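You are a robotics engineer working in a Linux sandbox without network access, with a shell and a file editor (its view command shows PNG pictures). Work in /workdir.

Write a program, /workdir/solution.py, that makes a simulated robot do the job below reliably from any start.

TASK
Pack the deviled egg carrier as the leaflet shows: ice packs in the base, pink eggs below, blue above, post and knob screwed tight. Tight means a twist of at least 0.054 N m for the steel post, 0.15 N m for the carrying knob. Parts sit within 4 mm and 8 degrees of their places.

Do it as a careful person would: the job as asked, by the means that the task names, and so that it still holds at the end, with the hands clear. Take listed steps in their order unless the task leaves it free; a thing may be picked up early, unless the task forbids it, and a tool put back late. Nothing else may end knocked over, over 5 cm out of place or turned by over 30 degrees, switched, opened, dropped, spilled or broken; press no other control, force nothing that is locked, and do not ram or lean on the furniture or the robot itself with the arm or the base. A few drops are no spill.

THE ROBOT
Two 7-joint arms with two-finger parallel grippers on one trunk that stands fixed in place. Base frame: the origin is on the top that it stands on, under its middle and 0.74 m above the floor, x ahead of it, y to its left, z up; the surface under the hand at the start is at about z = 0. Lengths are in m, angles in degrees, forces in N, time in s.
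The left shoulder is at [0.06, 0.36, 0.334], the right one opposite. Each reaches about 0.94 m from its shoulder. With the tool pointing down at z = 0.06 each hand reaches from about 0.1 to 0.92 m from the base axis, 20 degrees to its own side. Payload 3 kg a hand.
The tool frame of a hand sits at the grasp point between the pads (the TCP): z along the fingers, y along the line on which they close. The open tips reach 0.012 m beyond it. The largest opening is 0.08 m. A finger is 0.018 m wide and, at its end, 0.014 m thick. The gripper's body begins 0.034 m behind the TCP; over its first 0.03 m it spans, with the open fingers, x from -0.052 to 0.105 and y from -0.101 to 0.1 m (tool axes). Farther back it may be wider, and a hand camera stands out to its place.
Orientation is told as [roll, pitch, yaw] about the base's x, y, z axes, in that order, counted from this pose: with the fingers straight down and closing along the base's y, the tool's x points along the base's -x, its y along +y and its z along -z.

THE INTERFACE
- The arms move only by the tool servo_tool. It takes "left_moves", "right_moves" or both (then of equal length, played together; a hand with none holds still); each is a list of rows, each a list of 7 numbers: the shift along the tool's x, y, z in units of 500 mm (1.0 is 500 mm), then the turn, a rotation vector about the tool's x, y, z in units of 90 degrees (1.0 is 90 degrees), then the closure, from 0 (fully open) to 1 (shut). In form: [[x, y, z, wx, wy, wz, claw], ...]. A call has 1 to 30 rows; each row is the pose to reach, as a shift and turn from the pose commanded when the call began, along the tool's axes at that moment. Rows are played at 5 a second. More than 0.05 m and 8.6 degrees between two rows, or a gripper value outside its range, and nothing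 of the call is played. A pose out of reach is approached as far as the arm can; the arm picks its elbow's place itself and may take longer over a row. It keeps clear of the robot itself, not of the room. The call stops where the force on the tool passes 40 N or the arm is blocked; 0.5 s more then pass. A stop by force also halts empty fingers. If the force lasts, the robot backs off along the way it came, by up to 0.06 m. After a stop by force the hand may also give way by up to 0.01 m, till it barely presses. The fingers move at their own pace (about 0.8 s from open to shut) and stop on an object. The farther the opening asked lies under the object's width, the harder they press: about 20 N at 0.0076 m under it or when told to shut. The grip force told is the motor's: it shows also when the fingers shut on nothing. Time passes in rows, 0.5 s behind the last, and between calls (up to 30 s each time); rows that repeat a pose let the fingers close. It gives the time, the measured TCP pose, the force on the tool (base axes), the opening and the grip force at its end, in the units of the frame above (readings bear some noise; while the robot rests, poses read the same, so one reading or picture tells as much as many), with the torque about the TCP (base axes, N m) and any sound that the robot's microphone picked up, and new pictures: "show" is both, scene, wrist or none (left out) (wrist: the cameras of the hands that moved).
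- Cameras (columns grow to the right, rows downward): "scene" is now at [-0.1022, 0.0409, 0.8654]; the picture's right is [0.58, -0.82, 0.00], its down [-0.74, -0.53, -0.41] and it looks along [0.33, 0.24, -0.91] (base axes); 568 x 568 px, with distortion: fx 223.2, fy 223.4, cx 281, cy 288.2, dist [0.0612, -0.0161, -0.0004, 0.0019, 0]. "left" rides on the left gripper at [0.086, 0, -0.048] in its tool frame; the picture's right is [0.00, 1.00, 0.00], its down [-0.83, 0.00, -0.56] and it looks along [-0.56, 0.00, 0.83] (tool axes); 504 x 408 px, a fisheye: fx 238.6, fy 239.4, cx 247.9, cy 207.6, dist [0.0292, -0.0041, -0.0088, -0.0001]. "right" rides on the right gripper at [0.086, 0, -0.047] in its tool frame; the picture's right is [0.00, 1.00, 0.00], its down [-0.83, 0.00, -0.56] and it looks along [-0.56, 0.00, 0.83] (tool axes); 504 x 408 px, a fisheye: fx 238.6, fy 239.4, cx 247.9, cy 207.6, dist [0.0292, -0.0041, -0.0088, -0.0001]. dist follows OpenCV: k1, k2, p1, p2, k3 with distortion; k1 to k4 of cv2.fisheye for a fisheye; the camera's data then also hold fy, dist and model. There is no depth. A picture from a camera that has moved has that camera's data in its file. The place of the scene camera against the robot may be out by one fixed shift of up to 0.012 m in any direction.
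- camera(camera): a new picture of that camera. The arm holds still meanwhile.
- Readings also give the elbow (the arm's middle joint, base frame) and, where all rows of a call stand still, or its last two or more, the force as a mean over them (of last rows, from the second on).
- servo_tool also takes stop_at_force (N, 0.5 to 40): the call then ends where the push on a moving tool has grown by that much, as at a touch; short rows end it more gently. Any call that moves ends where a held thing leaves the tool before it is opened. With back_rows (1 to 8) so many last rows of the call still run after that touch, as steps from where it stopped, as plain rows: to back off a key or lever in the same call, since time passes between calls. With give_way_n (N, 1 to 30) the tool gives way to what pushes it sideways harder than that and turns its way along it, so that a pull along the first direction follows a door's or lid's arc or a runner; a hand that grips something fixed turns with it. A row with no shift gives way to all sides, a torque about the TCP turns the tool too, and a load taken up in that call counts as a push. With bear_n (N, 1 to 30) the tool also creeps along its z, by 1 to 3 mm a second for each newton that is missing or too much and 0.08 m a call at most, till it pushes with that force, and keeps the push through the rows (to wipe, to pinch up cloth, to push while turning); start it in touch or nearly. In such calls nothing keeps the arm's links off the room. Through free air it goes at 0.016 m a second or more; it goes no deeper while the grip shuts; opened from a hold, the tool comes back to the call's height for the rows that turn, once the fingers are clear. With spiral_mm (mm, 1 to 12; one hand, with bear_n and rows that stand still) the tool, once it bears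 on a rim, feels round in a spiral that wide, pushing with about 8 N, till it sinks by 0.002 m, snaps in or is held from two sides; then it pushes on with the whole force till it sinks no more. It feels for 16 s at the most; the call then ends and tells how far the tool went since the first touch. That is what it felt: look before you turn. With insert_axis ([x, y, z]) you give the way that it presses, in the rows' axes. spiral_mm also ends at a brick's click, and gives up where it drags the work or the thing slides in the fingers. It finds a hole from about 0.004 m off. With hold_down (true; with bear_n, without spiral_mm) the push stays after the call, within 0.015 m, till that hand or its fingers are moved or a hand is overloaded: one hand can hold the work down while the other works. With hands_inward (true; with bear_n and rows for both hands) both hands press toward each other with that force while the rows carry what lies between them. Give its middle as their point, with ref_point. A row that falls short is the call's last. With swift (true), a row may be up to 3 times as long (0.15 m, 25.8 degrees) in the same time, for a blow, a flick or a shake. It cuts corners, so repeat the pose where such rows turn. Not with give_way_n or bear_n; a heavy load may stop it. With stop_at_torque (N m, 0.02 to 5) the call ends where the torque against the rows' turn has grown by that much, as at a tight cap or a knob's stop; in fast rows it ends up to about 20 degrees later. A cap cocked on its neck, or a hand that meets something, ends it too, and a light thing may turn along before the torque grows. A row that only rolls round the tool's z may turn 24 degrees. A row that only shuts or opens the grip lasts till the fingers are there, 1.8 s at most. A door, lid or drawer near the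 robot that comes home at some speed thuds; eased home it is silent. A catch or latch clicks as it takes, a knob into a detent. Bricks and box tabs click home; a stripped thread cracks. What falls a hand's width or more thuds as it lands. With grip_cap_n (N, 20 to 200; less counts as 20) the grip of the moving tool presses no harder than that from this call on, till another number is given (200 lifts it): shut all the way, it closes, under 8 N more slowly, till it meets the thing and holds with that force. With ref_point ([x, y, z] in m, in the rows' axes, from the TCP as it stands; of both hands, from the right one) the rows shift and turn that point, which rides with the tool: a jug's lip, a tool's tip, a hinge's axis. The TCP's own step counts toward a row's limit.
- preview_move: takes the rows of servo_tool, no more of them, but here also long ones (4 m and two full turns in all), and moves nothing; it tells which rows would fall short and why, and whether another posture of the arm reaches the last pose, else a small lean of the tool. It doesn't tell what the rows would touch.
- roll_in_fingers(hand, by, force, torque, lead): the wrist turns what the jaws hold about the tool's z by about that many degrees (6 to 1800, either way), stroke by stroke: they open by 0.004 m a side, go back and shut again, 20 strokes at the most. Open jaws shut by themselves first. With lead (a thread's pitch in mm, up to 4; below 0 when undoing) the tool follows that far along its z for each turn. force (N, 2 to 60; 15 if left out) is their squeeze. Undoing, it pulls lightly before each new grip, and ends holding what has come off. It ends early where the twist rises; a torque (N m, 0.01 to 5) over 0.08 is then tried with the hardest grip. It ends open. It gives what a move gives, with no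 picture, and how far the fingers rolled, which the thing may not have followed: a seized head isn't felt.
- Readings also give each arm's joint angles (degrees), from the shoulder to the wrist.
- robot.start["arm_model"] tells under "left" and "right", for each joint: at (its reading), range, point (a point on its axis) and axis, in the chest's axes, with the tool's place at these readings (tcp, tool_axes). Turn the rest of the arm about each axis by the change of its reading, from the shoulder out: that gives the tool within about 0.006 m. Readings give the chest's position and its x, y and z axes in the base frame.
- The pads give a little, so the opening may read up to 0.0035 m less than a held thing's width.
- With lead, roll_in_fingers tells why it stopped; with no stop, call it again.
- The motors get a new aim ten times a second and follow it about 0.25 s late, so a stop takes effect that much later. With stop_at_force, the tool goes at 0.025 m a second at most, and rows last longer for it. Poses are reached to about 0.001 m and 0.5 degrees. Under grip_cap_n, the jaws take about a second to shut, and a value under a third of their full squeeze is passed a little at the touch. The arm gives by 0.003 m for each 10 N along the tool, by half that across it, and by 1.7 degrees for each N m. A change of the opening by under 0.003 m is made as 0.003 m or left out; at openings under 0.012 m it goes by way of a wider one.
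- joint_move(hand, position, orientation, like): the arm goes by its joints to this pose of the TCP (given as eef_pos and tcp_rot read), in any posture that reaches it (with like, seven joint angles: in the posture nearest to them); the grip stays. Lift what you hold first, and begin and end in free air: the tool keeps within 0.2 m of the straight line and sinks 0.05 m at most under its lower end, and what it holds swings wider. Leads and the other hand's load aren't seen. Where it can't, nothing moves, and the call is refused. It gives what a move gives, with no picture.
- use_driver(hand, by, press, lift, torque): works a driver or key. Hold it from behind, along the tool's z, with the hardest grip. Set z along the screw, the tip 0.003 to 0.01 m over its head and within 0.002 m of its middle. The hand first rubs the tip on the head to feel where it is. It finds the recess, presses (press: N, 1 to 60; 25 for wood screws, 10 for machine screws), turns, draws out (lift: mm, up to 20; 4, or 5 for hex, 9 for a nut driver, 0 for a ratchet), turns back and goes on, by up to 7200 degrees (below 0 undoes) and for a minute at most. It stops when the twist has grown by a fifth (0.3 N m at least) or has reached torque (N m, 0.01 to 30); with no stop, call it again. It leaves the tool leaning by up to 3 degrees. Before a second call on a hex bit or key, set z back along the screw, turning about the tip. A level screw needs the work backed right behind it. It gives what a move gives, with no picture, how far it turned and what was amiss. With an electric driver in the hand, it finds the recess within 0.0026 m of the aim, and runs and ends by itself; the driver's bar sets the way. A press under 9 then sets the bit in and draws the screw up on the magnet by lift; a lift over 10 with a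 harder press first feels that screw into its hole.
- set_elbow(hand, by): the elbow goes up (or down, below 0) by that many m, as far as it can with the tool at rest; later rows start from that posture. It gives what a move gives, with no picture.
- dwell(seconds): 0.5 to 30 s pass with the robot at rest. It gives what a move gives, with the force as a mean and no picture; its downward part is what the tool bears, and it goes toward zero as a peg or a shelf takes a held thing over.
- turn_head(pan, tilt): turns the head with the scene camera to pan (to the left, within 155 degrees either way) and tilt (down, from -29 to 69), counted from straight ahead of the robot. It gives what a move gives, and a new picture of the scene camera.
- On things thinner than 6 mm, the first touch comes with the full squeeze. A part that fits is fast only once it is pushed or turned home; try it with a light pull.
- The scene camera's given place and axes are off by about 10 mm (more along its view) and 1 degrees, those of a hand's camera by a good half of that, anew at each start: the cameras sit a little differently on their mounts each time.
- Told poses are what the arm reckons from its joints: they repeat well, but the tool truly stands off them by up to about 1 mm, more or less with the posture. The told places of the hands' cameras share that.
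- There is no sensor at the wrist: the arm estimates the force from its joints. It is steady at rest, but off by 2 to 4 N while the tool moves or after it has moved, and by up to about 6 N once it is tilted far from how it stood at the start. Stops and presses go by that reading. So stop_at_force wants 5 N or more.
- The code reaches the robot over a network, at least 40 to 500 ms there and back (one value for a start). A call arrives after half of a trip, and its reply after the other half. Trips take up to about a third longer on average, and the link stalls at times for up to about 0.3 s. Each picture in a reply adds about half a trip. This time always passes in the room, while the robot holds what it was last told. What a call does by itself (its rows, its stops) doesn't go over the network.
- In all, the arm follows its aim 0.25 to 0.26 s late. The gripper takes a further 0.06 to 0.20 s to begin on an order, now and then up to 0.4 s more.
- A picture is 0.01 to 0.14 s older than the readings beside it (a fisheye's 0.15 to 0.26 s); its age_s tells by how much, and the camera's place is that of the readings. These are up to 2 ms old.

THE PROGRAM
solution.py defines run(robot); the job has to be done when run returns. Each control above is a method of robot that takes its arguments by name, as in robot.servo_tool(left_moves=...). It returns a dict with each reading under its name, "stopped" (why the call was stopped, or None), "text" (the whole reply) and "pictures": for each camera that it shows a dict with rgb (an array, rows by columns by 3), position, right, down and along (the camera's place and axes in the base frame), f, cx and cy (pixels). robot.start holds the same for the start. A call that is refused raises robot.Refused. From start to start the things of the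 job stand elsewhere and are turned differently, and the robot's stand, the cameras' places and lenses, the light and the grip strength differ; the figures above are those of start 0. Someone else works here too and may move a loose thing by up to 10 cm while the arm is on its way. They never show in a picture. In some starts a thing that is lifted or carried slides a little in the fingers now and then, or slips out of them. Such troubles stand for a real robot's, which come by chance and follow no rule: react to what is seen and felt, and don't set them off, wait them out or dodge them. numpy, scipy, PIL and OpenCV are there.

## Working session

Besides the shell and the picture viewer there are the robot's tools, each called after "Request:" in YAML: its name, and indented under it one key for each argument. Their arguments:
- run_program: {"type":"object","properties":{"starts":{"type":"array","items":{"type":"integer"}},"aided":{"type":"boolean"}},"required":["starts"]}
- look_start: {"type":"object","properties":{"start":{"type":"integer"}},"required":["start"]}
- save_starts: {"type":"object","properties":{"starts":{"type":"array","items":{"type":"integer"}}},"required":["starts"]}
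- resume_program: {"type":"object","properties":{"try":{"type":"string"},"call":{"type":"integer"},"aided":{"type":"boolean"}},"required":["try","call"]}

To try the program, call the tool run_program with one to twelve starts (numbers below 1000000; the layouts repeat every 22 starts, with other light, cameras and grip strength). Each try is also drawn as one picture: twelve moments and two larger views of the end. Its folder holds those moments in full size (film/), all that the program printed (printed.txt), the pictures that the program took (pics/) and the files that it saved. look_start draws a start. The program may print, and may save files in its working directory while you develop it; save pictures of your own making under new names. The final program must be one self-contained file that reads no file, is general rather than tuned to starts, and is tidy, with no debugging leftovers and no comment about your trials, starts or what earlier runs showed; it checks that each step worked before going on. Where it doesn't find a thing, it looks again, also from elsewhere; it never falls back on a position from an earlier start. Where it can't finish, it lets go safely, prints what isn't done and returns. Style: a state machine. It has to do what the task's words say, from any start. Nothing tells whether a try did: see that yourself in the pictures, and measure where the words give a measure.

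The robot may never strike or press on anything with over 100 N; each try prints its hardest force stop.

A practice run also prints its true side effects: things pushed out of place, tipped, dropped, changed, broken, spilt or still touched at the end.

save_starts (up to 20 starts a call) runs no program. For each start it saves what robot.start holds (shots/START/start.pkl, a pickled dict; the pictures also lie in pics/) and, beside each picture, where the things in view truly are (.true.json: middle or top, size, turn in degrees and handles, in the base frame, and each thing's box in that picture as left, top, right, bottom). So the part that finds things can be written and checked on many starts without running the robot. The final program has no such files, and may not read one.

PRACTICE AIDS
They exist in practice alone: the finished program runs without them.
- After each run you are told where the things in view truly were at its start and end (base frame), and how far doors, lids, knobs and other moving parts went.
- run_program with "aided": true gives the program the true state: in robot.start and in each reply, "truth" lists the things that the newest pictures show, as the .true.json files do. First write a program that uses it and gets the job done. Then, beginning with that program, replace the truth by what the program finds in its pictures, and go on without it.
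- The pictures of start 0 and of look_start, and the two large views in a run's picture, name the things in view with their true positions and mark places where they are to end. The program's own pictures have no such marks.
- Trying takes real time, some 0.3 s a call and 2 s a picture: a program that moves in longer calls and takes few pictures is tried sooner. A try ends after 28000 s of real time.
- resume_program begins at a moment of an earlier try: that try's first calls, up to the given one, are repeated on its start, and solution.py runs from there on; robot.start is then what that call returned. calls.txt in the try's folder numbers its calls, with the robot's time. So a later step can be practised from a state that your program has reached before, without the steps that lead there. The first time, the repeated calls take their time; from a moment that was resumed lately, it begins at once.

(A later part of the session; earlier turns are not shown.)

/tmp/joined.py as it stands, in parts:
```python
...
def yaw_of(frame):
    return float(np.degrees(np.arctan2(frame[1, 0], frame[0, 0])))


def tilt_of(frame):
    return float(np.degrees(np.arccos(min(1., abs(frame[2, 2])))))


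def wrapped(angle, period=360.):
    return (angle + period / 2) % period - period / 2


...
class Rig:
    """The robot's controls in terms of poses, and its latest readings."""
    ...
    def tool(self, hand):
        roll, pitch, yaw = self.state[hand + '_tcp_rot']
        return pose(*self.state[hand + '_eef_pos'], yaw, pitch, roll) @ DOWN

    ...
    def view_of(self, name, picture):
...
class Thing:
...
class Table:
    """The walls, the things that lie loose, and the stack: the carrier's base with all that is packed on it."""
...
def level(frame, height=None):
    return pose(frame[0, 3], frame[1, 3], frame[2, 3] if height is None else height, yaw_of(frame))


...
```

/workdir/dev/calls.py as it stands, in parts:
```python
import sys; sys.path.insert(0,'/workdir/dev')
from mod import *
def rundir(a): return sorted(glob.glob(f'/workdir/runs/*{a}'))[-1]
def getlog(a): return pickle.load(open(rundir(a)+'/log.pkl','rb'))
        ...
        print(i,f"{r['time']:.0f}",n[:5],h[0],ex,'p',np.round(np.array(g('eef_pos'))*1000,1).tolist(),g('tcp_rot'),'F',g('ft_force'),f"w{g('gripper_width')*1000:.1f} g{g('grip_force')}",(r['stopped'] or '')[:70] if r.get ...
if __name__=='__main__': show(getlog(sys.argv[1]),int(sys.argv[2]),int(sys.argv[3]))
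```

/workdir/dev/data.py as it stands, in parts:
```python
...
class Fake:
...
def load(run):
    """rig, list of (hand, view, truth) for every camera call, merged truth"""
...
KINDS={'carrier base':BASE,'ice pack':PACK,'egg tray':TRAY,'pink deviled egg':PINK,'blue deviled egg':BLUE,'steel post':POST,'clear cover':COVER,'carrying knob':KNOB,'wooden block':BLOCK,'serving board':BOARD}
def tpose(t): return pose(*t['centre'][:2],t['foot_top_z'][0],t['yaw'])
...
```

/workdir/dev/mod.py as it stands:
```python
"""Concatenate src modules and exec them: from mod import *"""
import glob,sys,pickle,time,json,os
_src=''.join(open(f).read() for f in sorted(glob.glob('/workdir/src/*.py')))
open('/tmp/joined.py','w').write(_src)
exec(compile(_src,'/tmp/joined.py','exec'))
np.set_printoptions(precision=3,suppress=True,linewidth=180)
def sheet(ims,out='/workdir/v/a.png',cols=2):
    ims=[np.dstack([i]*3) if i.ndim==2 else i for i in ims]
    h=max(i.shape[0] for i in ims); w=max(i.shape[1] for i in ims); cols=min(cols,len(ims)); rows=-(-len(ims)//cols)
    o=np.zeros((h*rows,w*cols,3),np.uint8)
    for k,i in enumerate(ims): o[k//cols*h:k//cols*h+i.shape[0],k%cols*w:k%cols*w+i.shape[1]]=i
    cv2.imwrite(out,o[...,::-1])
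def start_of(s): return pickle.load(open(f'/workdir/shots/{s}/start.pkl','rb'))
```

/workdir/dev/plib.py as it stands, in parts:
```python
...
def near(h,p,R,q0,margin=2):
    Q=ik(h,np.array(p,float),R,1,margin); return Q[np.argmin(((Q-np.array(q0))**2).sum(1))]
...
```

```bash
cd /workdir && ls runs | head -40; cat dev/plib.py | head -90; python3 - <<'E'
import pickle
log=pickle.load(open('runs/027_start7/log.pkl','rb'))
print(log[196][2]['text'])
E
```

```text
003_start1
004_start0
005_start0
006_start0
007_start18
008_start0
009_start0
010_start0
011_start18
012_start7
013_start7
014_start7
015_start7
016_start7
017_start7
018_start7
019_start7
020_start7
021_start7
022_start7
023_start7
024_start0
024_start17
024_start7
025_start1
025_start12
025_start13
025_start15
025_start19
025_start2
025_start3
025_start5
025_start8
025_start9
026_start10
026_start11
026_start14
026_start16
026_start18
026_start20
import numpy as np, cv2, pickle, time, os
from scipy.spatial.transform import Rotation as Rot
R0=np.diag([-1.,1.,-1.])
def rpy(r,p,y): return Rot.from_euler('xyz',[r,p,y],degrees=True).as_matrix()@R0
def down(y): return rpy(0,0,y)
class Rig:
    def __init__(s,robot):
        s.r=robot; s.last=robot.start; s.claw={'left':0.,'right':0.}; s.n=0
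        for h in s.claw:
            if s.last[h+'_grip_force']>2: s.claw[h]=1.
            else: s.claw[h]=float(np.clip(1-s.last[h+'_gripper_width']/.08,0,1))
    def pose(s,h): return np.array(s.last[h+'_eef_pos'],float), rpy(*s.last[h+'_tcp_rot'])
    def call(s,name,**k):
        r=getattr(s.r,name)(**k); s.last={**s.last,**r}; return s.last
    def rows(s,h,way,step=.04,turn=8.):
        p0,Ra=s.pose(h); p,R=p0,Ra; out=[]
        for q,Q in way:
            q=np.array(q,float)
            rv=Rot.from_matrix(R.T@Q).as_rotvec()
            n=max(1,int(np.ceil(np.linalg.norm(q-p)/step)),int(np.ceil(np.degrees(np.linalg.norm(rv))/turn)))
            for i in range(1,n+1):
                out.append((p+(q-p)*i/n,R@Rot.from_rotvec(rv*i/n).as_matrix()))
            p,R=q,Q
        return out
    def go(s,h,p,R,step=.04,turn=8.,claw=None,hold=1,**k):
        if claw is not None: s.claw[h]=claw
        pts=s.rows(h,[(p,R)],step,turn); pts+= [pts[-1]]*hold
        while pts:
            p0,Ra=s.pose(h); n=20 if len(pts)>22 else len(pts)
            rows=[list(Ra.T@(q-p0)/.5)+list(Rot.from_matrix(Ra.T@Q).as_rotvec()/(np.pi/2))+[s.claw[h]] for q,Q in pts[:n]]
            pts=pts[n:]
            s.call('servo_tool',**{h+'_moves':[[float(x) for x in r] for r in rows]},**k)
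            if s.last['stopped']: print('STOP',s.last['stopped']); break
        e=s.pose(h)[0]-p
        if np.linalg.norm(e)>.003: print('short',h,p,e)
        return s.last
    def grip(s,h,c,**k):
        s.claw[h]=c
        return s.call('servo_tool',**{h+'_moves':[[0,0,0,0,0,0,c]]},**k)
    def snap(s,cam,tag):
        r=s.call('camera',camera=cam)
        pickle.dump(r,open(f'{tag}.pkl','wb'))
        cv2.imwrite(f'{tag}.png',r['pictures'][cam]['rgb'][...,::-1])
        return r
    def view(s,h,target,dist,yaw,pitch=0,tag='x'):
        R=down(yaw)@Rot.from_euler('y',pitch,degrees=True).as_matrix()
        c=np.array(target)-R@np.array([-.56,0,.83])*dist
        p=c-R@np.array([.086,0,-.048])
        s.go(h,p,R)
        return s.snap(h,tag)
def st(g,h,tag=''):
    l=g.last; print(tag,l['time'],l[h+'_eef_pos'],l[h+'_tcp_rot'],'F',l[h+'_ft_force'],'M',l[h+'_moment'],'w',l[h+'_gripper_width'],l[h+'_grip_force'],'|',l['stopped'],'|',[x for x in l['text'].split('\n') if not x.startswith(('left_','right_','chest','head','time','left joints','right joints','taken'))])
def tr(r,name):
    for t in r['truth']:
        if name in t['name']: print('   T',t['name'],t['centre'],t['yaw'],t['tilt'],t['foot_top_z'])
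def W(w): return 1-w/.08
def off(c,yaw,x,y):
    a=np.radians(yaw); return np.array([c[0]+x*np.cos(a)-y*np.sin(a),c[1]+x*np.sin(a)+y*np.cos(a)])
def torpy(R): return [float(x) for x in Rot.from_matrix(R@R0).as_euler('xyz',degrees=True)]
def jm(g,h,q,like=True):
    P,F=fk(h,q); t=time.time(); t0=g.last['time']
    try:
        g.call('joint_move',hand=h,position=[float(x) for x in P[-1]],orientation=torpy(F[-1]),like=[float(x) for x in q])
        l=g.last
        print('jm',np.round(q,1),'->',l[h+'_joint angles'],'err',np.round(g.pose(h)[0]-P[-1],4),'dt',round(l['time']-t0,1),'real',round(time.time()-t,1),l['stopped'],[x for x in l['text'].split('\n') if not x.startswith(('left_','right_','chest','head','time','left joints','right joints','taken'))])
        return True
    except g.r.Refused as e:
        print('jm REFUSED',np.round(q,1),e); return False
def near(h,p,R,q0,margin=2):
    Q=ik(h,np.array(p,float),R,1,margin); return Q[np.argmin(((Q-np.array(q0))**2).sum(1))]
def prev(g,h,way):
    p0,Ra=g.pose(h)
    rows=[[float(x) for x in list(Ra.T@(np.array(q)-p0)/.5)+list(Rot.from_matrix(Ra.T@Q).as_rotvec()/(np.pi/2))+[g.claw[h]]] for q,Q in way]
    r=g.r.preview_move(**{h+'_moves':rows}); print('  preview:',r['text']); return r
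def plan(h,p,R,q7=None):
    Q=ik(h,np.array(p,float),R,.5,2); c=Q[:,2]**2+Q[:,4]**2; return Q[np.argmin(c)]
def Ry(a): return Rot.from_euler('y',a,degrees=True).as_matrix()
def Rx(a): return Rot.from_euler('x',a,degrees=True).as_matrix()
np.set_printoptions(precision=3,suppress=True,linewidth=200)
def trn(r,p):
    t=min(r['truth'],key=lambda t:np.hypot(t['centre'][0]-p[0],t['centre'][1]-p[1])); print('   T',t['name'],t['centre'],t['size'],t['yaw'],t['tilt'],t['foot_top_z']); return t
def find(r,name,p=None):
    L=[t for t in r['truth'] if name in t['name']]
    t=min(L,key=lambda t:np.hypot(t['centre'][0]-p[0],t['centre'][1]-p[1])) if p is not None else L[0]
    return np.array(t['centre']),t['yaw']
def st(g,h,tag=''):
    l=g.last; print(tag,l['time'],l[h+'_eef_pos'],l[h+'_tcp_rot'],'F',l[h+'_ft_force'],'M',l[h+'_moment'],'w',l[h+'_gripper_width'],l[h+'_grip_force'],[x[:110] for x in l['text'].split('\n') if not x.startswith(('left_','right_','chest','head','time','left joints','right joints','taken','hardest','stops so','right joints','left joints'))])
def yaws(r): print('   yaws',[(t['name'][-4:],t['yaw'],t['foot_top_z'][0]) for t in r['truth'] if any(k in t['name'] for k in('knob','base','post'))])
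time: 336.9
left_eef_pos: [0.4219, 0.5197, 0.0199]
left_tcp_rot: [-0.1, 0.0, 60.6]
left_ft_force: [-0.6, 0.3, 0.9]
left_mean force: [-0.46, 0.37, 0.68]
left_moment: [-0.05, -0.32, -0.04]
left_gripper_width: 0.0294
left_grip_force: 12.4
left_joint angles: [-21.7, 20.5, -1.1, 153.9, 4.9, 5.6, 33.0]
left_elbow: [0.234, 0.431, 0.6008]
right_eef_pos: [0.4201, -0.499, 0.5999]
right_tcp_rot: [0.2, -0.1, 0.1]
right_ft_force: [-0.7, 0.0, -0.7]
right_mean force: [-0.61, 0.09, -0.7]
right_moment: [0.31, -0.18, 0.15]
right_gripper_width: 0.0477
right_grip_force: 0.0
right_joint angles: [-20.1, -25.9, -0.8, 105.2, -0.1, 100.7, -20.9]
right_elbow: [0.0001, -0.3392, 0.6539]
left joints allow a turn about the tool's z of: [300.0, -130.0]
chest position: [0.0002, 0.0002, 0.334]
chest axes: [[1.0, 0.0, 0.0], [0.0, 1.0, 0.0], [0.0, 0.0, 1.0]]
head pan, tilt: [8.0, 65.7]
stopped in row 1 (left hand): the held thing left the tool; the commanded pose is now the measured one
```

```bash
cd /workdir && for r in runs/01[0-9]* runs/02[0-3]*; do echo $r $(grep -c . $r/printed.txt) $(grep -o "grip_cap_n=[0-9]*" $r/solution.py | sort | uniq -c | tr '\n' ' '); done; grep -h -i "egg" runs/01[0-9]*/printed.txt | grep -v "   T" | cut -c1-230 | head -30
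```

```text
runs/010_start0 40
runs/011_start18 56
runs/012_start7 27
runs/013_start7 25
runs/014_start7 16
runs/015_start7 49
runs/016_start7 19
runs/017_start7 36
runs/018_start7 15
runs/019_start7 32
runs/020_start7 51
runs/021_start7 51
runs/022_start7 134
runs/023_start7 14
egg 59.5 [0.3217, 0.2852, 0.03] [0.0, -0.3, 73.2] F [1.4, -0.8, -0.7] M [0.15, 0.24, 0.11] w 0.0329 4.9 | None | []
egg 60.7 [0.3226, 0.2854, 0.0999] [0.2, 0.2, 72.7] F [0.3, 0.8, -0.1] M [-0.14, 0.14, -0.03] w 0.0329 5.4 | None | []
egg down 64.4 [0.2604, 0.1828, 0.0549] [0.1, 0.1, 90.0] F [0.1, -0.4, 0.0] M [-0.08, 0.1, -0.03] w 0.0329 5.2 | None | []
egg 232.7 [0.4139, 0.3826, 0.0297] [-0.4, 0.2, -65.0] F [-1.0, 0.4, 0.8] M [-0.04, -0.38, -0.03] w 0.0338 4.3 | None | []
egg down [0.322 0.107] 240.4 [0.3228, 0.1065, 0.0975] [0.2, 0.0, -103.0] F [0.3, 1.7, 0.7] M [-0.33, -0.19, -0.02] w 0.0338 4.2 | None | []
egg 251.6 [0.411, 0.0969, 0.0273] [-0.1, 0.5, -30.7] F [-0.4, 1.3, 3.4] M [-0.02, 0.07, -0.24] w 0.034 3.4 | None | ['stops so far: 1, the hardest at 40 N']
egg down [0.27  0.199] 258.1 [0.2861, 0.1949, 0.1874] [-0.1, 1.2, -94.8] F [0.0, 1.1, 0.4] M [-0.17, -0.18, -0.1] w 0.034 3.9 | stopped in row 2 (left hand): the arm was blocked (forearm on something outside); the commanded pose i
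```

```bash
cd /workdir && python3 dev/calls.py 027_start0 76 101 | cut -c1-260; python3 dev/calls.py 027_start0 197 200 | cut -c1-260
```

```text
76 141 servo l 3r [1, -1, -45] w34 stop7.0 p [310.5, 459.0, 107.0] [-15.2, 2.3, 89.3] F [-0.8, 0.7, -0.1] w34.6 g0.0  
77 cam
78 143 servo l 1r [0, 0, 0] w45  p [310.7, 458.8, 106.9] [-15.2, 2.3, 89.4] F [-0.9, 0.9, -0.4] w45.6 g0.0  
79 147 joint l  p [420.1, 371.7, 94.1] [-0.1, 15.1, -82.9] F [-1.4, 0.7, 0.6] w45.6 g0.1  
80 cam
81 149 joint l  p [419.4, 379.4, 55.5] [-0.1, 15.1, -82.9] F [-0.7, -1.0, 1.4] w45.6 g0.1  
82 151 servo l 3r [0, 0, 35] w45 stop7.0 p [417.7, 388.7, 21.5] [-0.1, 15.0, -82.3] F [-1.4, 0.4, -0.8] w45.6 g0.1  
83 152 servo l 1r [0, 0, 0] w0 grip30.0 p [417.7, 388.8, 21.5] [-0.1, 15.1, -82.3] F [-1.1, 0.1, -1.0] w29.6 g19.9  
84 154 servo l 5r [10, 0, -39] w0  p [417.3, 389.2, 62.2] [-0.1, 15.0, -82.3] F [-0.8, 0.6, -3.5] w29.6 g20.0  
85 155 joint l  p [417.9, 339.3, 82.3] [-0.1, 15.0, -82.4] F [-2.2, 2.5, -0.4] w29.6 g19.8  
86 158 joint l  p [270.5, 457.8, 81.0] [15.6, 14.6, 94.2] F [1.2, 0.4, -1.3] w29.6 g19.8  
87 cam
88 159 servo l 1r [0, -2, -1] w0  p [272.3, 457.8, 80.5] [15.6, 14.6, 95.2] F [0.7, 0.1, -1.5] w29.6 g20.1  
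89 162 servo l 4r [-13, -13, 46] w0 stop7.0 p [272.7, 458.5, 31.1] [15.3, 14.5, 95.5] F [-1.4, 0.5, -1.5] w29.6 g20.2  
90 163 servo l 1r [0, 0, 0] w34  p [272.7, 458.5, 31.2] [15.3, 14.4, 95.5] F [-0.9, 0.7, -1.0] w34.8 g0.1  
91 165 servo l 4r [0, 0, -30] w34  p [279.9, 466.1, 59.1] [15.2, 14.4, 95.5] F [0.4, -0.9, -3.3] w34.8 g0.0  
92 166 joint l  p [290.7, 478.5, 101.3] [15.2, 14.4, 95.5] F [0.1, -1.3, -2.3] w34.8 g0.0  
93 cam
94 169 servo l 1r [0, 0, 0] w67  p [290.5, 478.5, 101.4] [15.2, 14.4, 95.5] F [0.5, -1.3, -2.2] w66.7 g0.1  
95 171 joint l  p [420.7, 535.9, 95.0] [0.0, -0.1, 82.1] F [-2.5, -0.5, 0.2] w66.7 g0.0  
96 cam
97 173 joint l  p [420.2, 537.5, 55.0] [0.0, 0.0, 82.6] F [0.0, 1.0, -0.3] w66.7 g0.0  
98 175 servo l 3r [1, 0, 35] w67 stop7.0 p [419.5, 536.2, 19.8] [0.0, 0.0, 82.6] F [0.4, 0.0, 1.1] w66.7 g0.0  
99 176 servo l 1r [0, 0, 0] w48 grip30.0 p [419.5, 536.3, 19.9] [0.0, 0.0, 82.6] F [0.5, 0.3, 1.1] w48.8 g2.2  
100 177 servo l 1r [0, 0, 0] w45 grip30.0 p [419.6, 536.3, 19.9] [0.0, 0.0, 82.6] F [0.4, 0.2, 1.2] w45.0 g6.9  
101 178 servo l 5r [0, 0, -40] w45  p [419.7, 536.2, 26.4] [0.0, -0.1, 82.6] F [-0.6, -0.2, -1.7] w40.1 g9.7 stopped in row 1 (left hand): the held thing left the tool; the comman 
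197 339 joint l  p [325.8, 439.6, 95.3] [0.2, 20.1, 16.0] F [0.4, 2.7, -1.9] w40.5 g0.0  
198 cam
199 341 joint l  p [315.4, 434.6, 57.4] [-0.1, 20.0, 16.0] F [-1.1, 2.6, 0.1] w40.5 g0.0  
200 342 servo l 3r [0, 0, 35] w40 stop7.0 p [310.6, 433.9, 44.7] [-0.2, 19.9, 16.1] F [0.0, 1.5, -0.8] w40.5 g0.1 stopped in row 2 (left hand): the force on the tool changed by as much 
```

```bash
cd /workdir && cat > dev/fits.py <<'E'
"""fits.py RUN [filter]: the close fits of a run against the truth; replay(run, i) gives what is needed to redo one."""
import sys; sys.path.insert(0,'/workdir/dev')
from data import *
from calls import rundir, getlog
NAME={v.name:k for k,v in KINDS.items()}; KIND={v.name:v for v in KINDS.values()}
def height(kind): return max(t[2] for t in kind.tiers)
def truth_of(log,i,kind,near):
    L=[t for t in log[i][2].get('truth') or [] if t['name']==NAME[kind.name]]
    return min(L,key=lambda t:np.linalg.norm(np.array(t['centre'])-near[:3,3])) if L else None
def err(kind,F,t):
    if F is None or t is None: return None
    c=(F@(0,0,height(kind)/2,1))[:3]; d=level(F)[:3,:3].T@(c-t['centre'])
    return np.r_[d*1000,wrapped(yaw_of(F)-t['yaw'],360/kind.turns) if kind.turns else 0,tilt_of(F),t['tilt']]
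def fmt(e): return 'None' if e is None else '[%5.1f %5.1f %5.1f] yaw %5.1f tilt %4.1f/%4.1f'%tuple(e)
class Run:
    def __init__(s,name):
        s.dir=rundir(name); s.log=getlog(name); s.dev=pickle.load(open(s.dir+'/dev.pkl','rb')); s.fits=s.dev['fits']
        s.rig=Rig(Fake(s.log[0][2]))
        for n,(fix,wood) in s.dev['cams'].items(): s.rig.cameras[n].fix,s.rig.cameras[n].wood=fix,wood
    def view(s,i):
        n,k,r=s.log[i]; s.rig.state.update(r); v=s.rig.view_of(k['camera'],r['pictures'][k['camera']]); v.tool=s.rig.tool(k['camera']); v.index=i; return v
    def table(s,f):
        T=Table(None); T.loose=[Thing(KIND[n],F) for n,F in f['others']]; return T
if __name__=='__main__':
    for name in sys.argv[1].split(','):
        R=Run(name)
        for j,f in enumerate(R.fits):
            i=f['views'][0] if f['views'] else None
            if i is None or len(f['views'])>1: continue
            kind=KIND[f['kind']]; t=truth_of(R.log,i,kind,f['guess'])
            line=f"{j:3d} c{i} s{f['step']} {f['state'][:6]:6s} {'held' if f['held'] else '    '} {f['kind']:9s} guess {fmt(err(kind,f['guess'],t))} | out {fmt(err(kind,f['out'],t))}"
            if len(sys.argv)<3 or all(w in line for w in sys.argv[2:]): print(line)
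E
export OMP_NUM_THREADS=1; python3 dev/fits.py 027_start0 | head -14; python3 dev/fits.py 027_start7 | head -48
```

```text
  0 c32 s1 take        ice pack  guess [ -0.5   1.0  -0.2] yaw   0.4 tilt  0.0/ 0.0 | out [  0.9   0.5  -0.1] yaw  -0.2 tilt  0.0/ 0.0
  2 c65 s1 take        ice pack  guess [ -0.1   0.3  -0.1] yaw   0.1 tilt  0.0/ 0.0 | out [  1.0   0.4  -0.1] yaw  -0.2 tilt  0.0/ 0.0
  3 c71 s1 put         base      guess [  1.9  -0.8  -0.5] yaw  -0.1 tilt  0.0/ 0.0 | out [  1.8   1.3  -0.5] yaw  -0.8 tilt  0.0/ 0.0
  4 c71 s1 put    held ice pack  guess [  0.3   0.9   2.2] yaw  -0.1 tilt 14.9/15.0 | out [  1.6   0.5  -0.3] yaw   0.8 tilt 15.1/15.0
  5 c77 s1 check       base      guess [  0.8   2.3  -0.5] yaw  -0.8 tilt  0.0/ 0.0 | out [  1.0   0.8  -0.4] yaw  -0.5 tilt  0.0/ 0.0
  6 c77 s1 check       ice pack  guess [ -2.3   1.2  -3.4] yaw  -0.5 tilt  0.0/ 3.0 | out [ -0.5   1.5  -2.9] yaw   2.0 tilt  1.1/ 3.0
  7 c80 s2 take        ice pack  guess [  0.6  -0.6  -0.0] yaw   0.1 tilt  0.0/ 0.0 | out [ -1.7  -0.3  -0.1] yaw   0.4 tilt  0.0/ 0.0
  8 c87 s2 put         base      guess [  1.0   0.8  -0.4] yaw  -0.5 tilt  0.0/ 0.0 | out [  1.8  -0.3  -0.4] yaw  -0.1 tilt  0.0/ 0.0
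  9 c87 s2 put    held ice pack  guess [ -1.8  -0.5  -0.5] yaw   0.2 tilt 15.1/15.0 | out [ -2.1  -1.2  -1.0] yaw  -0.1 tilt 15.1/15.0
 10 c93 s2 check       base      guess [  1.8  -0.3  -0.4] yaw  -0.1 tilt  0.0/ 0.0 | out [  1.6  -0.5  -0.2] yaw  -0.2 tilt  0.0/ 0.0
 11 c93 s2 check       ice pack  guess [  1.1   1.5  -0.2] yaw  -0.2 tilt  0.0/ 0.0 | out [ -3.9   0.6  -0.5] yaw  -1.2 tilt  1.5/ 0.0
 12 c96 s3 take        blue egg  guess [ -0.2  -1.2  -0.5] yaw  -1.0 tilt  0.0/ 0.0 | out [  0.2  -2.0  -0.5] yaw  -0.3 tilt  0.0/ 0.0
 14 c137 s3 take        blue egg  guess [ -1.0  -0.4  -0.5] yaw   0.5 tilt  0.0/ 0.0 | out [ -1.3  -2.5  -0.5] yaw   7.7 tilt  0.0/ 0.0
 16 c179 s3 take        blue egg  guess [  0.5  -0.3  -0.5] yaw   2.9 tilt  0.0/ 0.0 | out [ -1.3  -1.8  -0.6] yaw   9.3 tilt  0.0/ 0.0
  0 c30 s1 take        ice pack  guess [ -2.7   0.5  -0.1] yaw  -0.3 tilt  0.0/ 0.0 | out [  0.0  -0.3  -0.1] yaw  -0.3 tilt  0.0/ 0.0
  1 c37 s1 put         base      guess [ -1.1   0.3  -0.5] yaw  -0.3 tilt  0.0/ 0.0 | out [ -0.5  -1.0  -0.5] yaw  -0.1 tilt  0.0/ 0.0
  2 c37 s1 put    held ice pack  guess [ -0.1   0.1  -0.4] yaw   0.5 tilt 14.9/15.0 | out [  0.3   0.0   0.2] yaw   0.3 tilt 14.9/15.0
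  3 c43 s1 check       base      guess [ -0.5  -1.0  -0.5] yaw  -0.1 tilt  0.0/ 0.0 | out [ -0.7   0.2  -0.4] yaw  -0.1 tilt  0.0/ 0.0
  4 c43 s1 check       ice pack  guess [  0.4   2.2  -0.4] yaw  -0.1 tilt  0.0/ 0.0 | out [  0.2   0.8  -0.1] yaw   0.0 tilt  1.0/ 0.0
  5 c46 s2 take        ice pack  guess [ -1.9   1.0  -0.2] yaw  -0.4 tilt  0.0/ 0.0 | out [ -0.7   1.1  -0.3] yaw  -0.7 tilt  0.0/ 0.0
  6 c53 s2 put         base      guess [ -0.7   0.2  -0.4] yaw  -0.1 tilt  0.0/ 0.0 | out [  0.6   0.9  -0.3] yaw   0.6 tilt  0.0/ 0.0
  7 c53 s2 put    held ice pack  guess [ -0.3   0.7   2.2] yaw   1.0 tilt 15.2/ 3.0 | out None
  8 c59 s2 check       base      guess [  0.6   0.9  -0.3] yaw   0.6 tilt  0.0/ 0.0 | out [ -0.0   0.7  -0.3] yaw   0.8 tilt  0.0/ 0.0
  9 c59 s2 check       ice pack  guess [  1.5   1.3  -3.3] yaw   0.8 tilt  0.0/ 3.0 | out [ -5.5  -0.6  -1.9] yaw  -0.5 tilt  0.8/ 3.0
 10 c64 s3 take        pink egg  guess [  0.8   0.9  -0.6] yaw  -1.0 tilt 46.1/45.0 | out [  0.5   0.2  -0.5] yaw  -1.1 tilt 45.8/45.0
 11 c72 s3 put    held pink egg  guess [  0.4  -0.6  -0.3] yaw  -1.1 tilt  0.2/ 2.0 | out [  0.4  -0.2   0.0] yaw  -1.1 tilt  1.5/ 2.0
 12 c78 s3 put         pink egg  guess [ -0.0   0.0  -0.5] yaw  -2.0 tilt  0.0/ 0.0 | out [  0.9   1.4  -0.5] yaw  11.0 tilt  0.0/ 0.0
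 13 c82 s3 take        blue egg  guess [ -1.3   0.9  -0.5] yaw  -1.6 tilt  0.0/ 0.0 | out [ -0.2   0.3  -0.5] yaw  -0.7 tilt  0.0/ 0.0
 15 c119 s3 take        blue egg  guess [ -1.6   0.7  -0.5] yaw   1.0 tilt  0.0/ 0.0 | out [ -0.4   0.1  -0.5] yaw  -2.8 tilt  0.0/ 0.0
 16 c129 s3 put    held blue egg  guess [ -0.1  -0.1   0.4] yaw  -2.9 tilt  0.2/ 0.0 | out [  0.2  -1.1   0.5] yaw  -2.9 tilt  0.2/ 0.0
 17 c135 s3 put         blue egg  guess [  0.0  -1.4  -0.5] yaw  -3.0 tilt  0.0/ 0.0 | out [ -2.5  -0.0  -0.5] yaw  -2.6 tilt  0.0/ 0.0
 18 c143 s3 take        tray      guess [ -1.5   0.7   0.8] yaw  -0.2 tilt  0.0/ 0.0 | out [ -0.9   0.7   1.0] yaw  -0.3 tilt  0.0/ 0.0
 19 c150 s3 put         base      guess [ -1.0   0.2  -0.5] yaw   0.2 tilt  0.0/ 0.0 | out [ -1.3   0.5  -0.5] yaw   0.6 tilt  0.0/ 0.0
 20 c150 s3 put    held tray      guess [ -1.2   0.3   0.7] yaw   0.1 tilt  0.1/ 0.0 | out [ -0.7   0.3   0.8] yaw   0.2 tilt  0.1/ 0.0
 21 c156 s3 check       base      guess [ -1.3   0.5  -0.5] yaw   0.6 tilt  0.0/ 0.0 | out [ -1.6   0.9  -0.5] yaw   0.4 tilt  0.0/ 0.0
 22 c156 s3 check       tray      guess [ -0.6   0.9  -2.5] yaw   0.4 tilt  0.0/ 2.0 | out [ -0.8   0.6   1.3] yaw  -0.2 tilt  1.8/ 2.0
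 23 c159 s4 take        pink egg  guess [  0.1  -1.3  -0.5] yaw  -0.0 tilt  0.0/ 0.0 | out [ -1.3  -1.1  -0.5] yaw   1.1 tilt  0.0/ 0.0
 24 c167 s4 put         tray      guess [ -0.1   0.7  -2.5] yaw  -0.2 tilt  0.0/ 2.0 | out [ -0.1  -1.7  -2.4] yaw  -0.0 tilt  0.0/ 2.0
 25 c167 s4 put    held pink egg  guess [ -1.2  -0.4  -0.1] yaw   0.7 tilt  0.0/ 0.0 | out [ -2.8   0.5   1.0] yaw   1.1 tilt  0.4/ 0.0
 26 c173 s4 check       tray      guess [  0.9  -0.7  -2.4] yaw  -0.0 tilt  0.0/ 2.0 | out [ -0.2  -0.8  -2.4] yaw   0.3 tilt  0.0/ 2.0
 27 c173 s4 check       pink egg  guess [  0.6  -0.6  -3.9] yaw   1.3 tilt  0.0/ 0.0 | out [  0.8   0.8  -2.3] yaw   0.9 tilt  2.2/ 0.0
 28 c178 s5 take        pink egg  guess [ -1.0   0.6  -0.5] yaw   8.7 tilt  0.0/ 0.0 | out [ -0.5  -0.6  -0.6] yaw   7.3 tilt  0.0/ 0.0
 29 c184 s5 put         tray      guess [ -0.2  -0.8  -2.4] yaw   0.3 tilt  0.0/ 2.0 | out [ -1.8  -2.2  -2.4] yaw   0.8 tilt  0.0/ 2.0
 30 c184 s5 put    held pink egg  guess [  0.4  -0.4   0.5] yaw   7.2 tilt  0.1/ 0.0 | out [  0.0  -1.0   1.2] yaw   7.1 tilt  0.1/ 0.0
 31 c190 s5 check       tray      guess [ -1.8  -2.2  -2.4] yaw   0.8 tilt  0.0/ 2.0 | out [ -1.5  -0.9  -2.4] yaw  -0.1 tilt  0.0/ 2.0
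 32 c190 s5 check       pink egg  guess [  0.4  -0.9  -3.9] yaw   6.9 tilt  0.0/ 2.0 | out [ -2.1  -0.2  -3.7] yaw   5.6 tilt  3.9/ 2.0
 33 c193 s6 take        pink egg  guess [  0.1   0.1  -0.5] yaw   0.9 tilt  0.0/ 0.0 | out [  0.3   0.6  -0.5] yaw  -0.1 tilt  0.0/ 0.0
 37 c283 s6 take        pink egg  guess [ -1.1   0.2  -0.5] yaw  -0.4 tilt  0.0/ 0.0 | out [ -0.6  -0.0  -0.4] yaw   0.9 tilt  0.0/ 0.0
 38 c290 s6 put         tray      guess [  1.6   1.0  -2.5] yaw  -0.4 tilt  0.0/ 2.0 | out [  0.4  -1.4  -2.5] yaw  -0.1 tilt  0.0/ 2.0
 39 c290 s6 put    held pink egg  guess [ -0.5  -0.6   0.9] yaw   1.5 tilt  0.1/ 0.0 | out [ -0.5   0.2   0.8] yaw   1.5 tilt  0.2/ 0.0
 40 c296 s6 check       tray      guess [  0.4  -1.4  -2.5] yaw  -0.1 tilt  0.0/ 2.0 | out [  0.0   0.1  -2.5] yaw   0.3 tilt  0.0/ 2.0
 41 c296 s6 check       pink egg  guess [ -0.2   0.8  -1.0] yaw   0.3 tilt  0.0/ 2.0 | out [ -0.1   0.3   0.2] yaw  -0.8 tilt  1.0/ 2.0
 43 c326 s7 take        pink egg  guess [ -0.4   0.0  -1.1] yaw   1.2 tilt  0.0/ 0.0 | out [ -0.8   0.8  -1.1] yaw   0.2 tilt  0.0/ 0.0
 44 c334 s7 put         tray      guess [  2.2   0.6  -2.5] yaw  -0.2 tilt  0.0/ 2.0 | out [ -0.4   0.3  -2.5] yaw  -0.2 tilt  0.0/ 2.0
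 45 c334 s7 put    held pink egg  guess [  1.0   0.3  -0.2] yaw  -0.3 tilt  0.2/ 0.0 | out [  1.3   2.0  -0.1] yaw  -0.3 tilt  1.6/ 0.0
 46 c340 s7 check       tray      guess [ -0.4   0.3  -2.5] yaw  -0.2 tilt  0.0/ 2.0 | out [ -0.3   1.1  -2.5] yaw   0.3 tilt  0.0/ 2.0
 47 c340 s7 check       pink egg  guess [ -0.1  -0.1  -2.0] yaw   0.3 tilt  0.0/ 1.0 | out [ -0.3  -0.5  -1.8] yaw   1.0 tilt  0.4/ 1.0
 48 c343 s8 take        block     guess None | out None
 49 c349 s8 put         tray      guess [ -0.3   1.1  -2.5] yaw   0.3 tilt  0.0/ 2.0 | out [  0.1   2.0  -2.5] yaw   0.4 tilt  0.0/ 2.0
 50 c349 s8 put    held post      guess [ -0.0  -0.8   1.1] yaw   0.0 tilt  0.1/ 0.0 | out [ -0.1   0.2   1.2] yaw   0.0 tilt  0.5/ 0.0
 51 c355 s8 check       tray      guess [ -1.9   1.0  -2.5] yaw   0.4 tilt  0.0/ 2.0 | out [ -1.1   1.3  -2.5] yaw   0.4 tilt  0.0/ 2.0
 52 c358 s9 screw       tray      guess [ -1.1   1.3  -2.5] yaw   0.4 tilt  0.0/ 2.0 | out [ -0.9  -0.6  -2.5] yaw   0.2 tilt  0.0/ 2.0
```

```bash
cd /workdir && export OMP_NUM_THREADS=1; cat > /tmp/t1.py <<'E'
import sys; sys.path.insert(0,'/workdir/dev')
from fits import *
ims=[]
for name,idx in (('027_start0',(71,77,93)),('027_start7',(37,53,59))):
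    R=Run(name)
    for i in idx:
        T=R.log[i][2]['truth']; b=[t for t in T if t['name']=='carrier base'][0]; B=tpose(b)
        for t in T:
            if t['name']=='ice pack' and np.hypot(*(np.array(t['centre'])-b['centre'])[:2])<.07: print(name,i,t['centre'],(np.linalg.inv(B)@np.r_[t['centre'],1])[:3]*1000,wrapped(t['yaw']-b['yaw'],180),t['tilt'],t['foot_top_z'])
        ims.append(R.view(i).rgb)
print(T[0])
sheet(ims,cols=3)
E
python3 /tmp/t1.py
```

```text
027_start0 71 [0.336, 0.432, 0.067] [-1.389 35.03  67.   ] 0.0 15 [0.053, 0.08]
027_start0 77 [0.335, 0.43, 0.019] [ 1.576 32.978 19.   ] 0.0 3 [0.006, 0.032]
027_start0 93 [0.269, 0.431, 0.016] [ -0.576 -32.995  16.   ] 0.0 0 [0.006, 0.026]
027_start0 93 [0.336, 0.43, 0.019] [ 1.593 33.977 19.   ] 0.0 3 [0.006, 0.032]
027_start7 37 [0.263, 0.144, 0.069] [  1. -34.  69.] -1.0 15 [0.055, 0.083]
027_start7 53 [0.264, 0.144, 0.016] [  1. -33.  16.] 0.0 0 [0.006, 0.026]
027_start7 53 [0.331, 0.145, 0.067] [-0. 34. 67.] -1.0 3 [0.056, 0.078]
027_start7 59 [0.264, 0.144, 0.016] [  1. -33.  16.] 1.0 0 [0.006, 0.026]
027_start7 59 [0.33, 0.147, 0.019] [-2. 33. 19.] 0.0 3 [0.006, 0.032]
{'name': 'carrier base', 'centre': [0.297, 0.145, 0.017], 'size': [0.15, 0.134, 0.034], 'yaw': -90.0, 'tilt': 0, 'foot_top_z': [0.0, 0.034]}
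```

View /workdir/v/a.png

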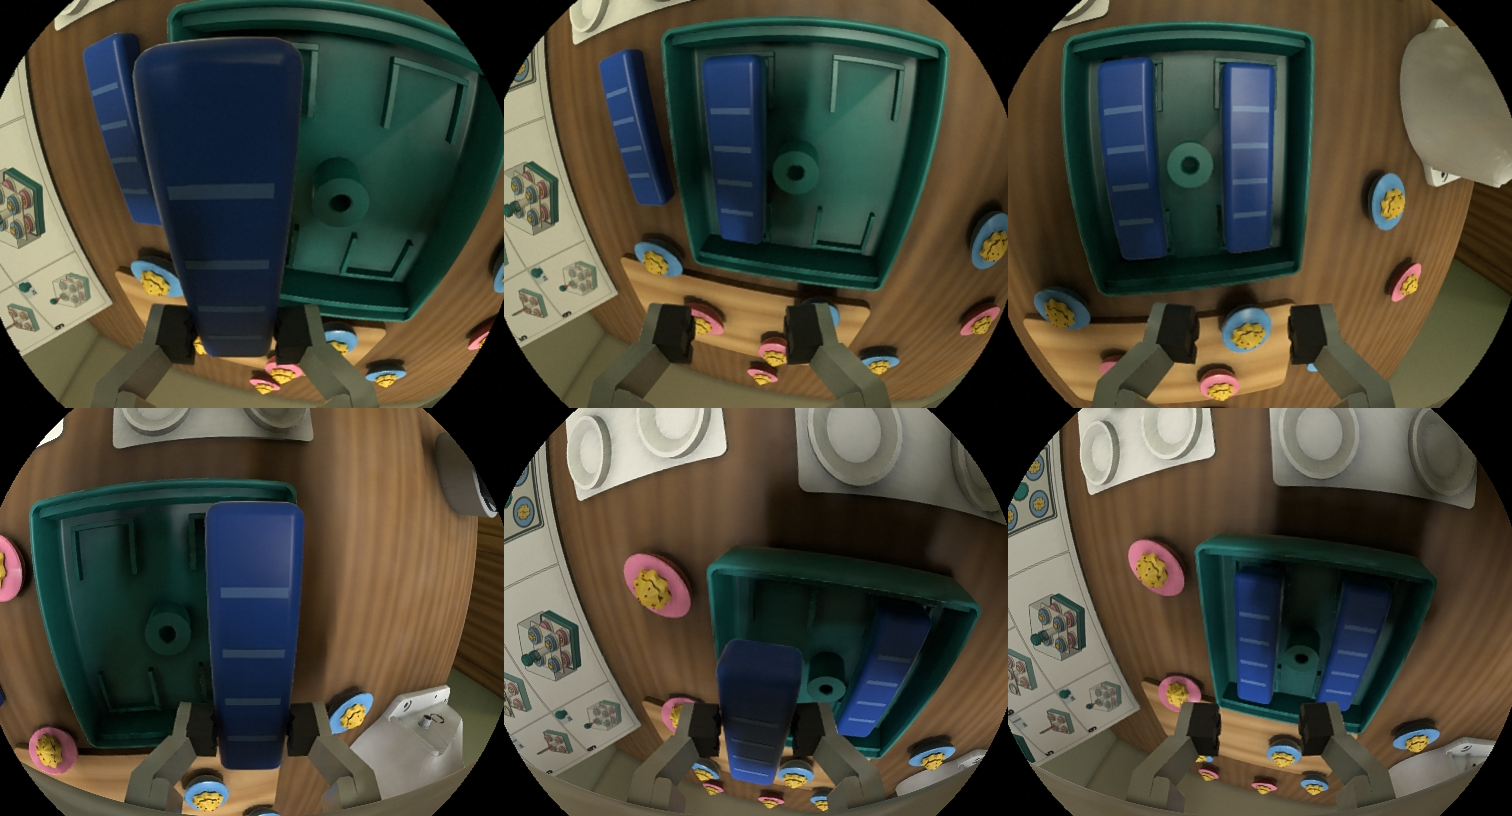

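```bash
cd /workdir && head -5 runs/027_start7/calls.txt | cut -c1-200; sed -n 59,61p runs/027_start7/calls.txt | cut -c1-200; tail -1 runs/027_start7/calls.txt | cut -c1-200; python3 dev/calls.py 027_start7 46 59 | cut -c1-220; grep -n "spiral\|nudge" -r runs/0[12]*/solution.py | cut -c1-220 | head
```

```text
1 1.2 s joint_move
2 3.9 s joint_move
3 5.7 s joint_move
4 6.0 s camera
5 8.6 s joint_move
59 99.4 s camera
60 104.7 s joint_move
61 108.1 s joint_move
614 1172.3 s joint_move
46 cam
47 82 joint r  p [462.3, 120.7, 59.4] [-12.1, 0.1, 91.4] F [-0.4, -0.4, -0.4] w45.4 g0.0  
48 84 servo r 3r [0, 0, 36] w45 stop7.0 p [469.6, 121.3, 23.7] [-12.2, 0.1, 91.5] F [-1.1, -0.4, -1.9] w45.4 g0.2  
49 86 servo r 1r [0, 0, 0] w0 grip30.0 p [469.8, 121.4, 24.0] [-11.7, 0.1, 91.5] F [-0.6, -0.5, -2.2] w30.4 g32.2  
50 88 servo r 5r [0, -8, -39] w0  p [469.7, 121.1, 63.9] [-11.7, 0.2, 91.5] F [-2.7, -1.4, -2.3] w30.4 g31.9  
51 89 joint r  p [420.3, 120.9, 104.0] [-11.7, 0.2, 91.5] F [1.5, 0.7, -1.8] w30.4 g32.2  
52 91 joint r  p [327.2, 118.7, 80.7] [-15.2, -0.1, 90.0] F [0.6, -0.7, -0.9] w30.4 g31.8  
53 cam
54 92 servo r 1r [-1, 1, 0] w0  p [326.3, 119.4, 80.5] [-14.6, 0.0, 90.5] F [1.6, -1.4, -1.0] w30.4 g32.3  
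55 95 servo r 4r [0, 12, 48] w0 stop7.0 p [326.6, 120.2, 32.9] [-15.1, -0.5, 90.3] F [0.7, 2.1, 1.8] w30.2 g32.3  
56 96 servo r 1r [0, 0, 0] w34  p [326.4, 119.6, 30.5] [-15.1, 0.0, 90.8] F [-0.8, 0.4, -1.3] w34.2 g0.4  
57 98 servo r 4r [0, 0, -30] w34  p [318.7, 119.8, 60.4] [-15.2, 0.0, 90.8] F [-0.8, 0.2, -0.9] w34.2 g0.0  
58 99 joint r  p [306.8, 119.2, 102.4] [-15.2, 0.0, 90.8] F [-0.9, -1.0, -2.0] w34.2 g0.0  
59 cam
runs/012_start7/solution.py:131:    g.call('servo_tool',left_moves=[[0,0,0,0,0,0,1]]*3,bear_n=5,spiral_mm=5); st(g,h,'spiral'); r=g.snap(h,'tray_s'); tr(r,'tray'); tr(r,'base')
runs/026_start10/solution.py:648:def nudged(frame, by):
runs/026_start10/solution.py:663:        frame = nudged(guess, by)
runs/026_start10/solution.py:676:            moved = nudged(guess, trial)
runs/026_start10/solution.py:687:    return nudged(guess, by), float((np.abs(misses(by)) < 1.2).sum() / max(in_view, 1)), int(in_view)
runs/026_start11/solution.py:648:def nudged(frame, by):
runs/026_start11/solution.py:663:        frame = nudged(guess, by)
runs/026_start11/solution.py:676:            moved = nudged(guess, trial)
runs/026_start11/solution.py:687:    return nudged(guess, by), float((np.abs(misses(by)) < 1.2).sum() / max(in_view, 1)), int(in_view)
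runs/026_start14/solution.py:648:def nudged(frame, by):
```

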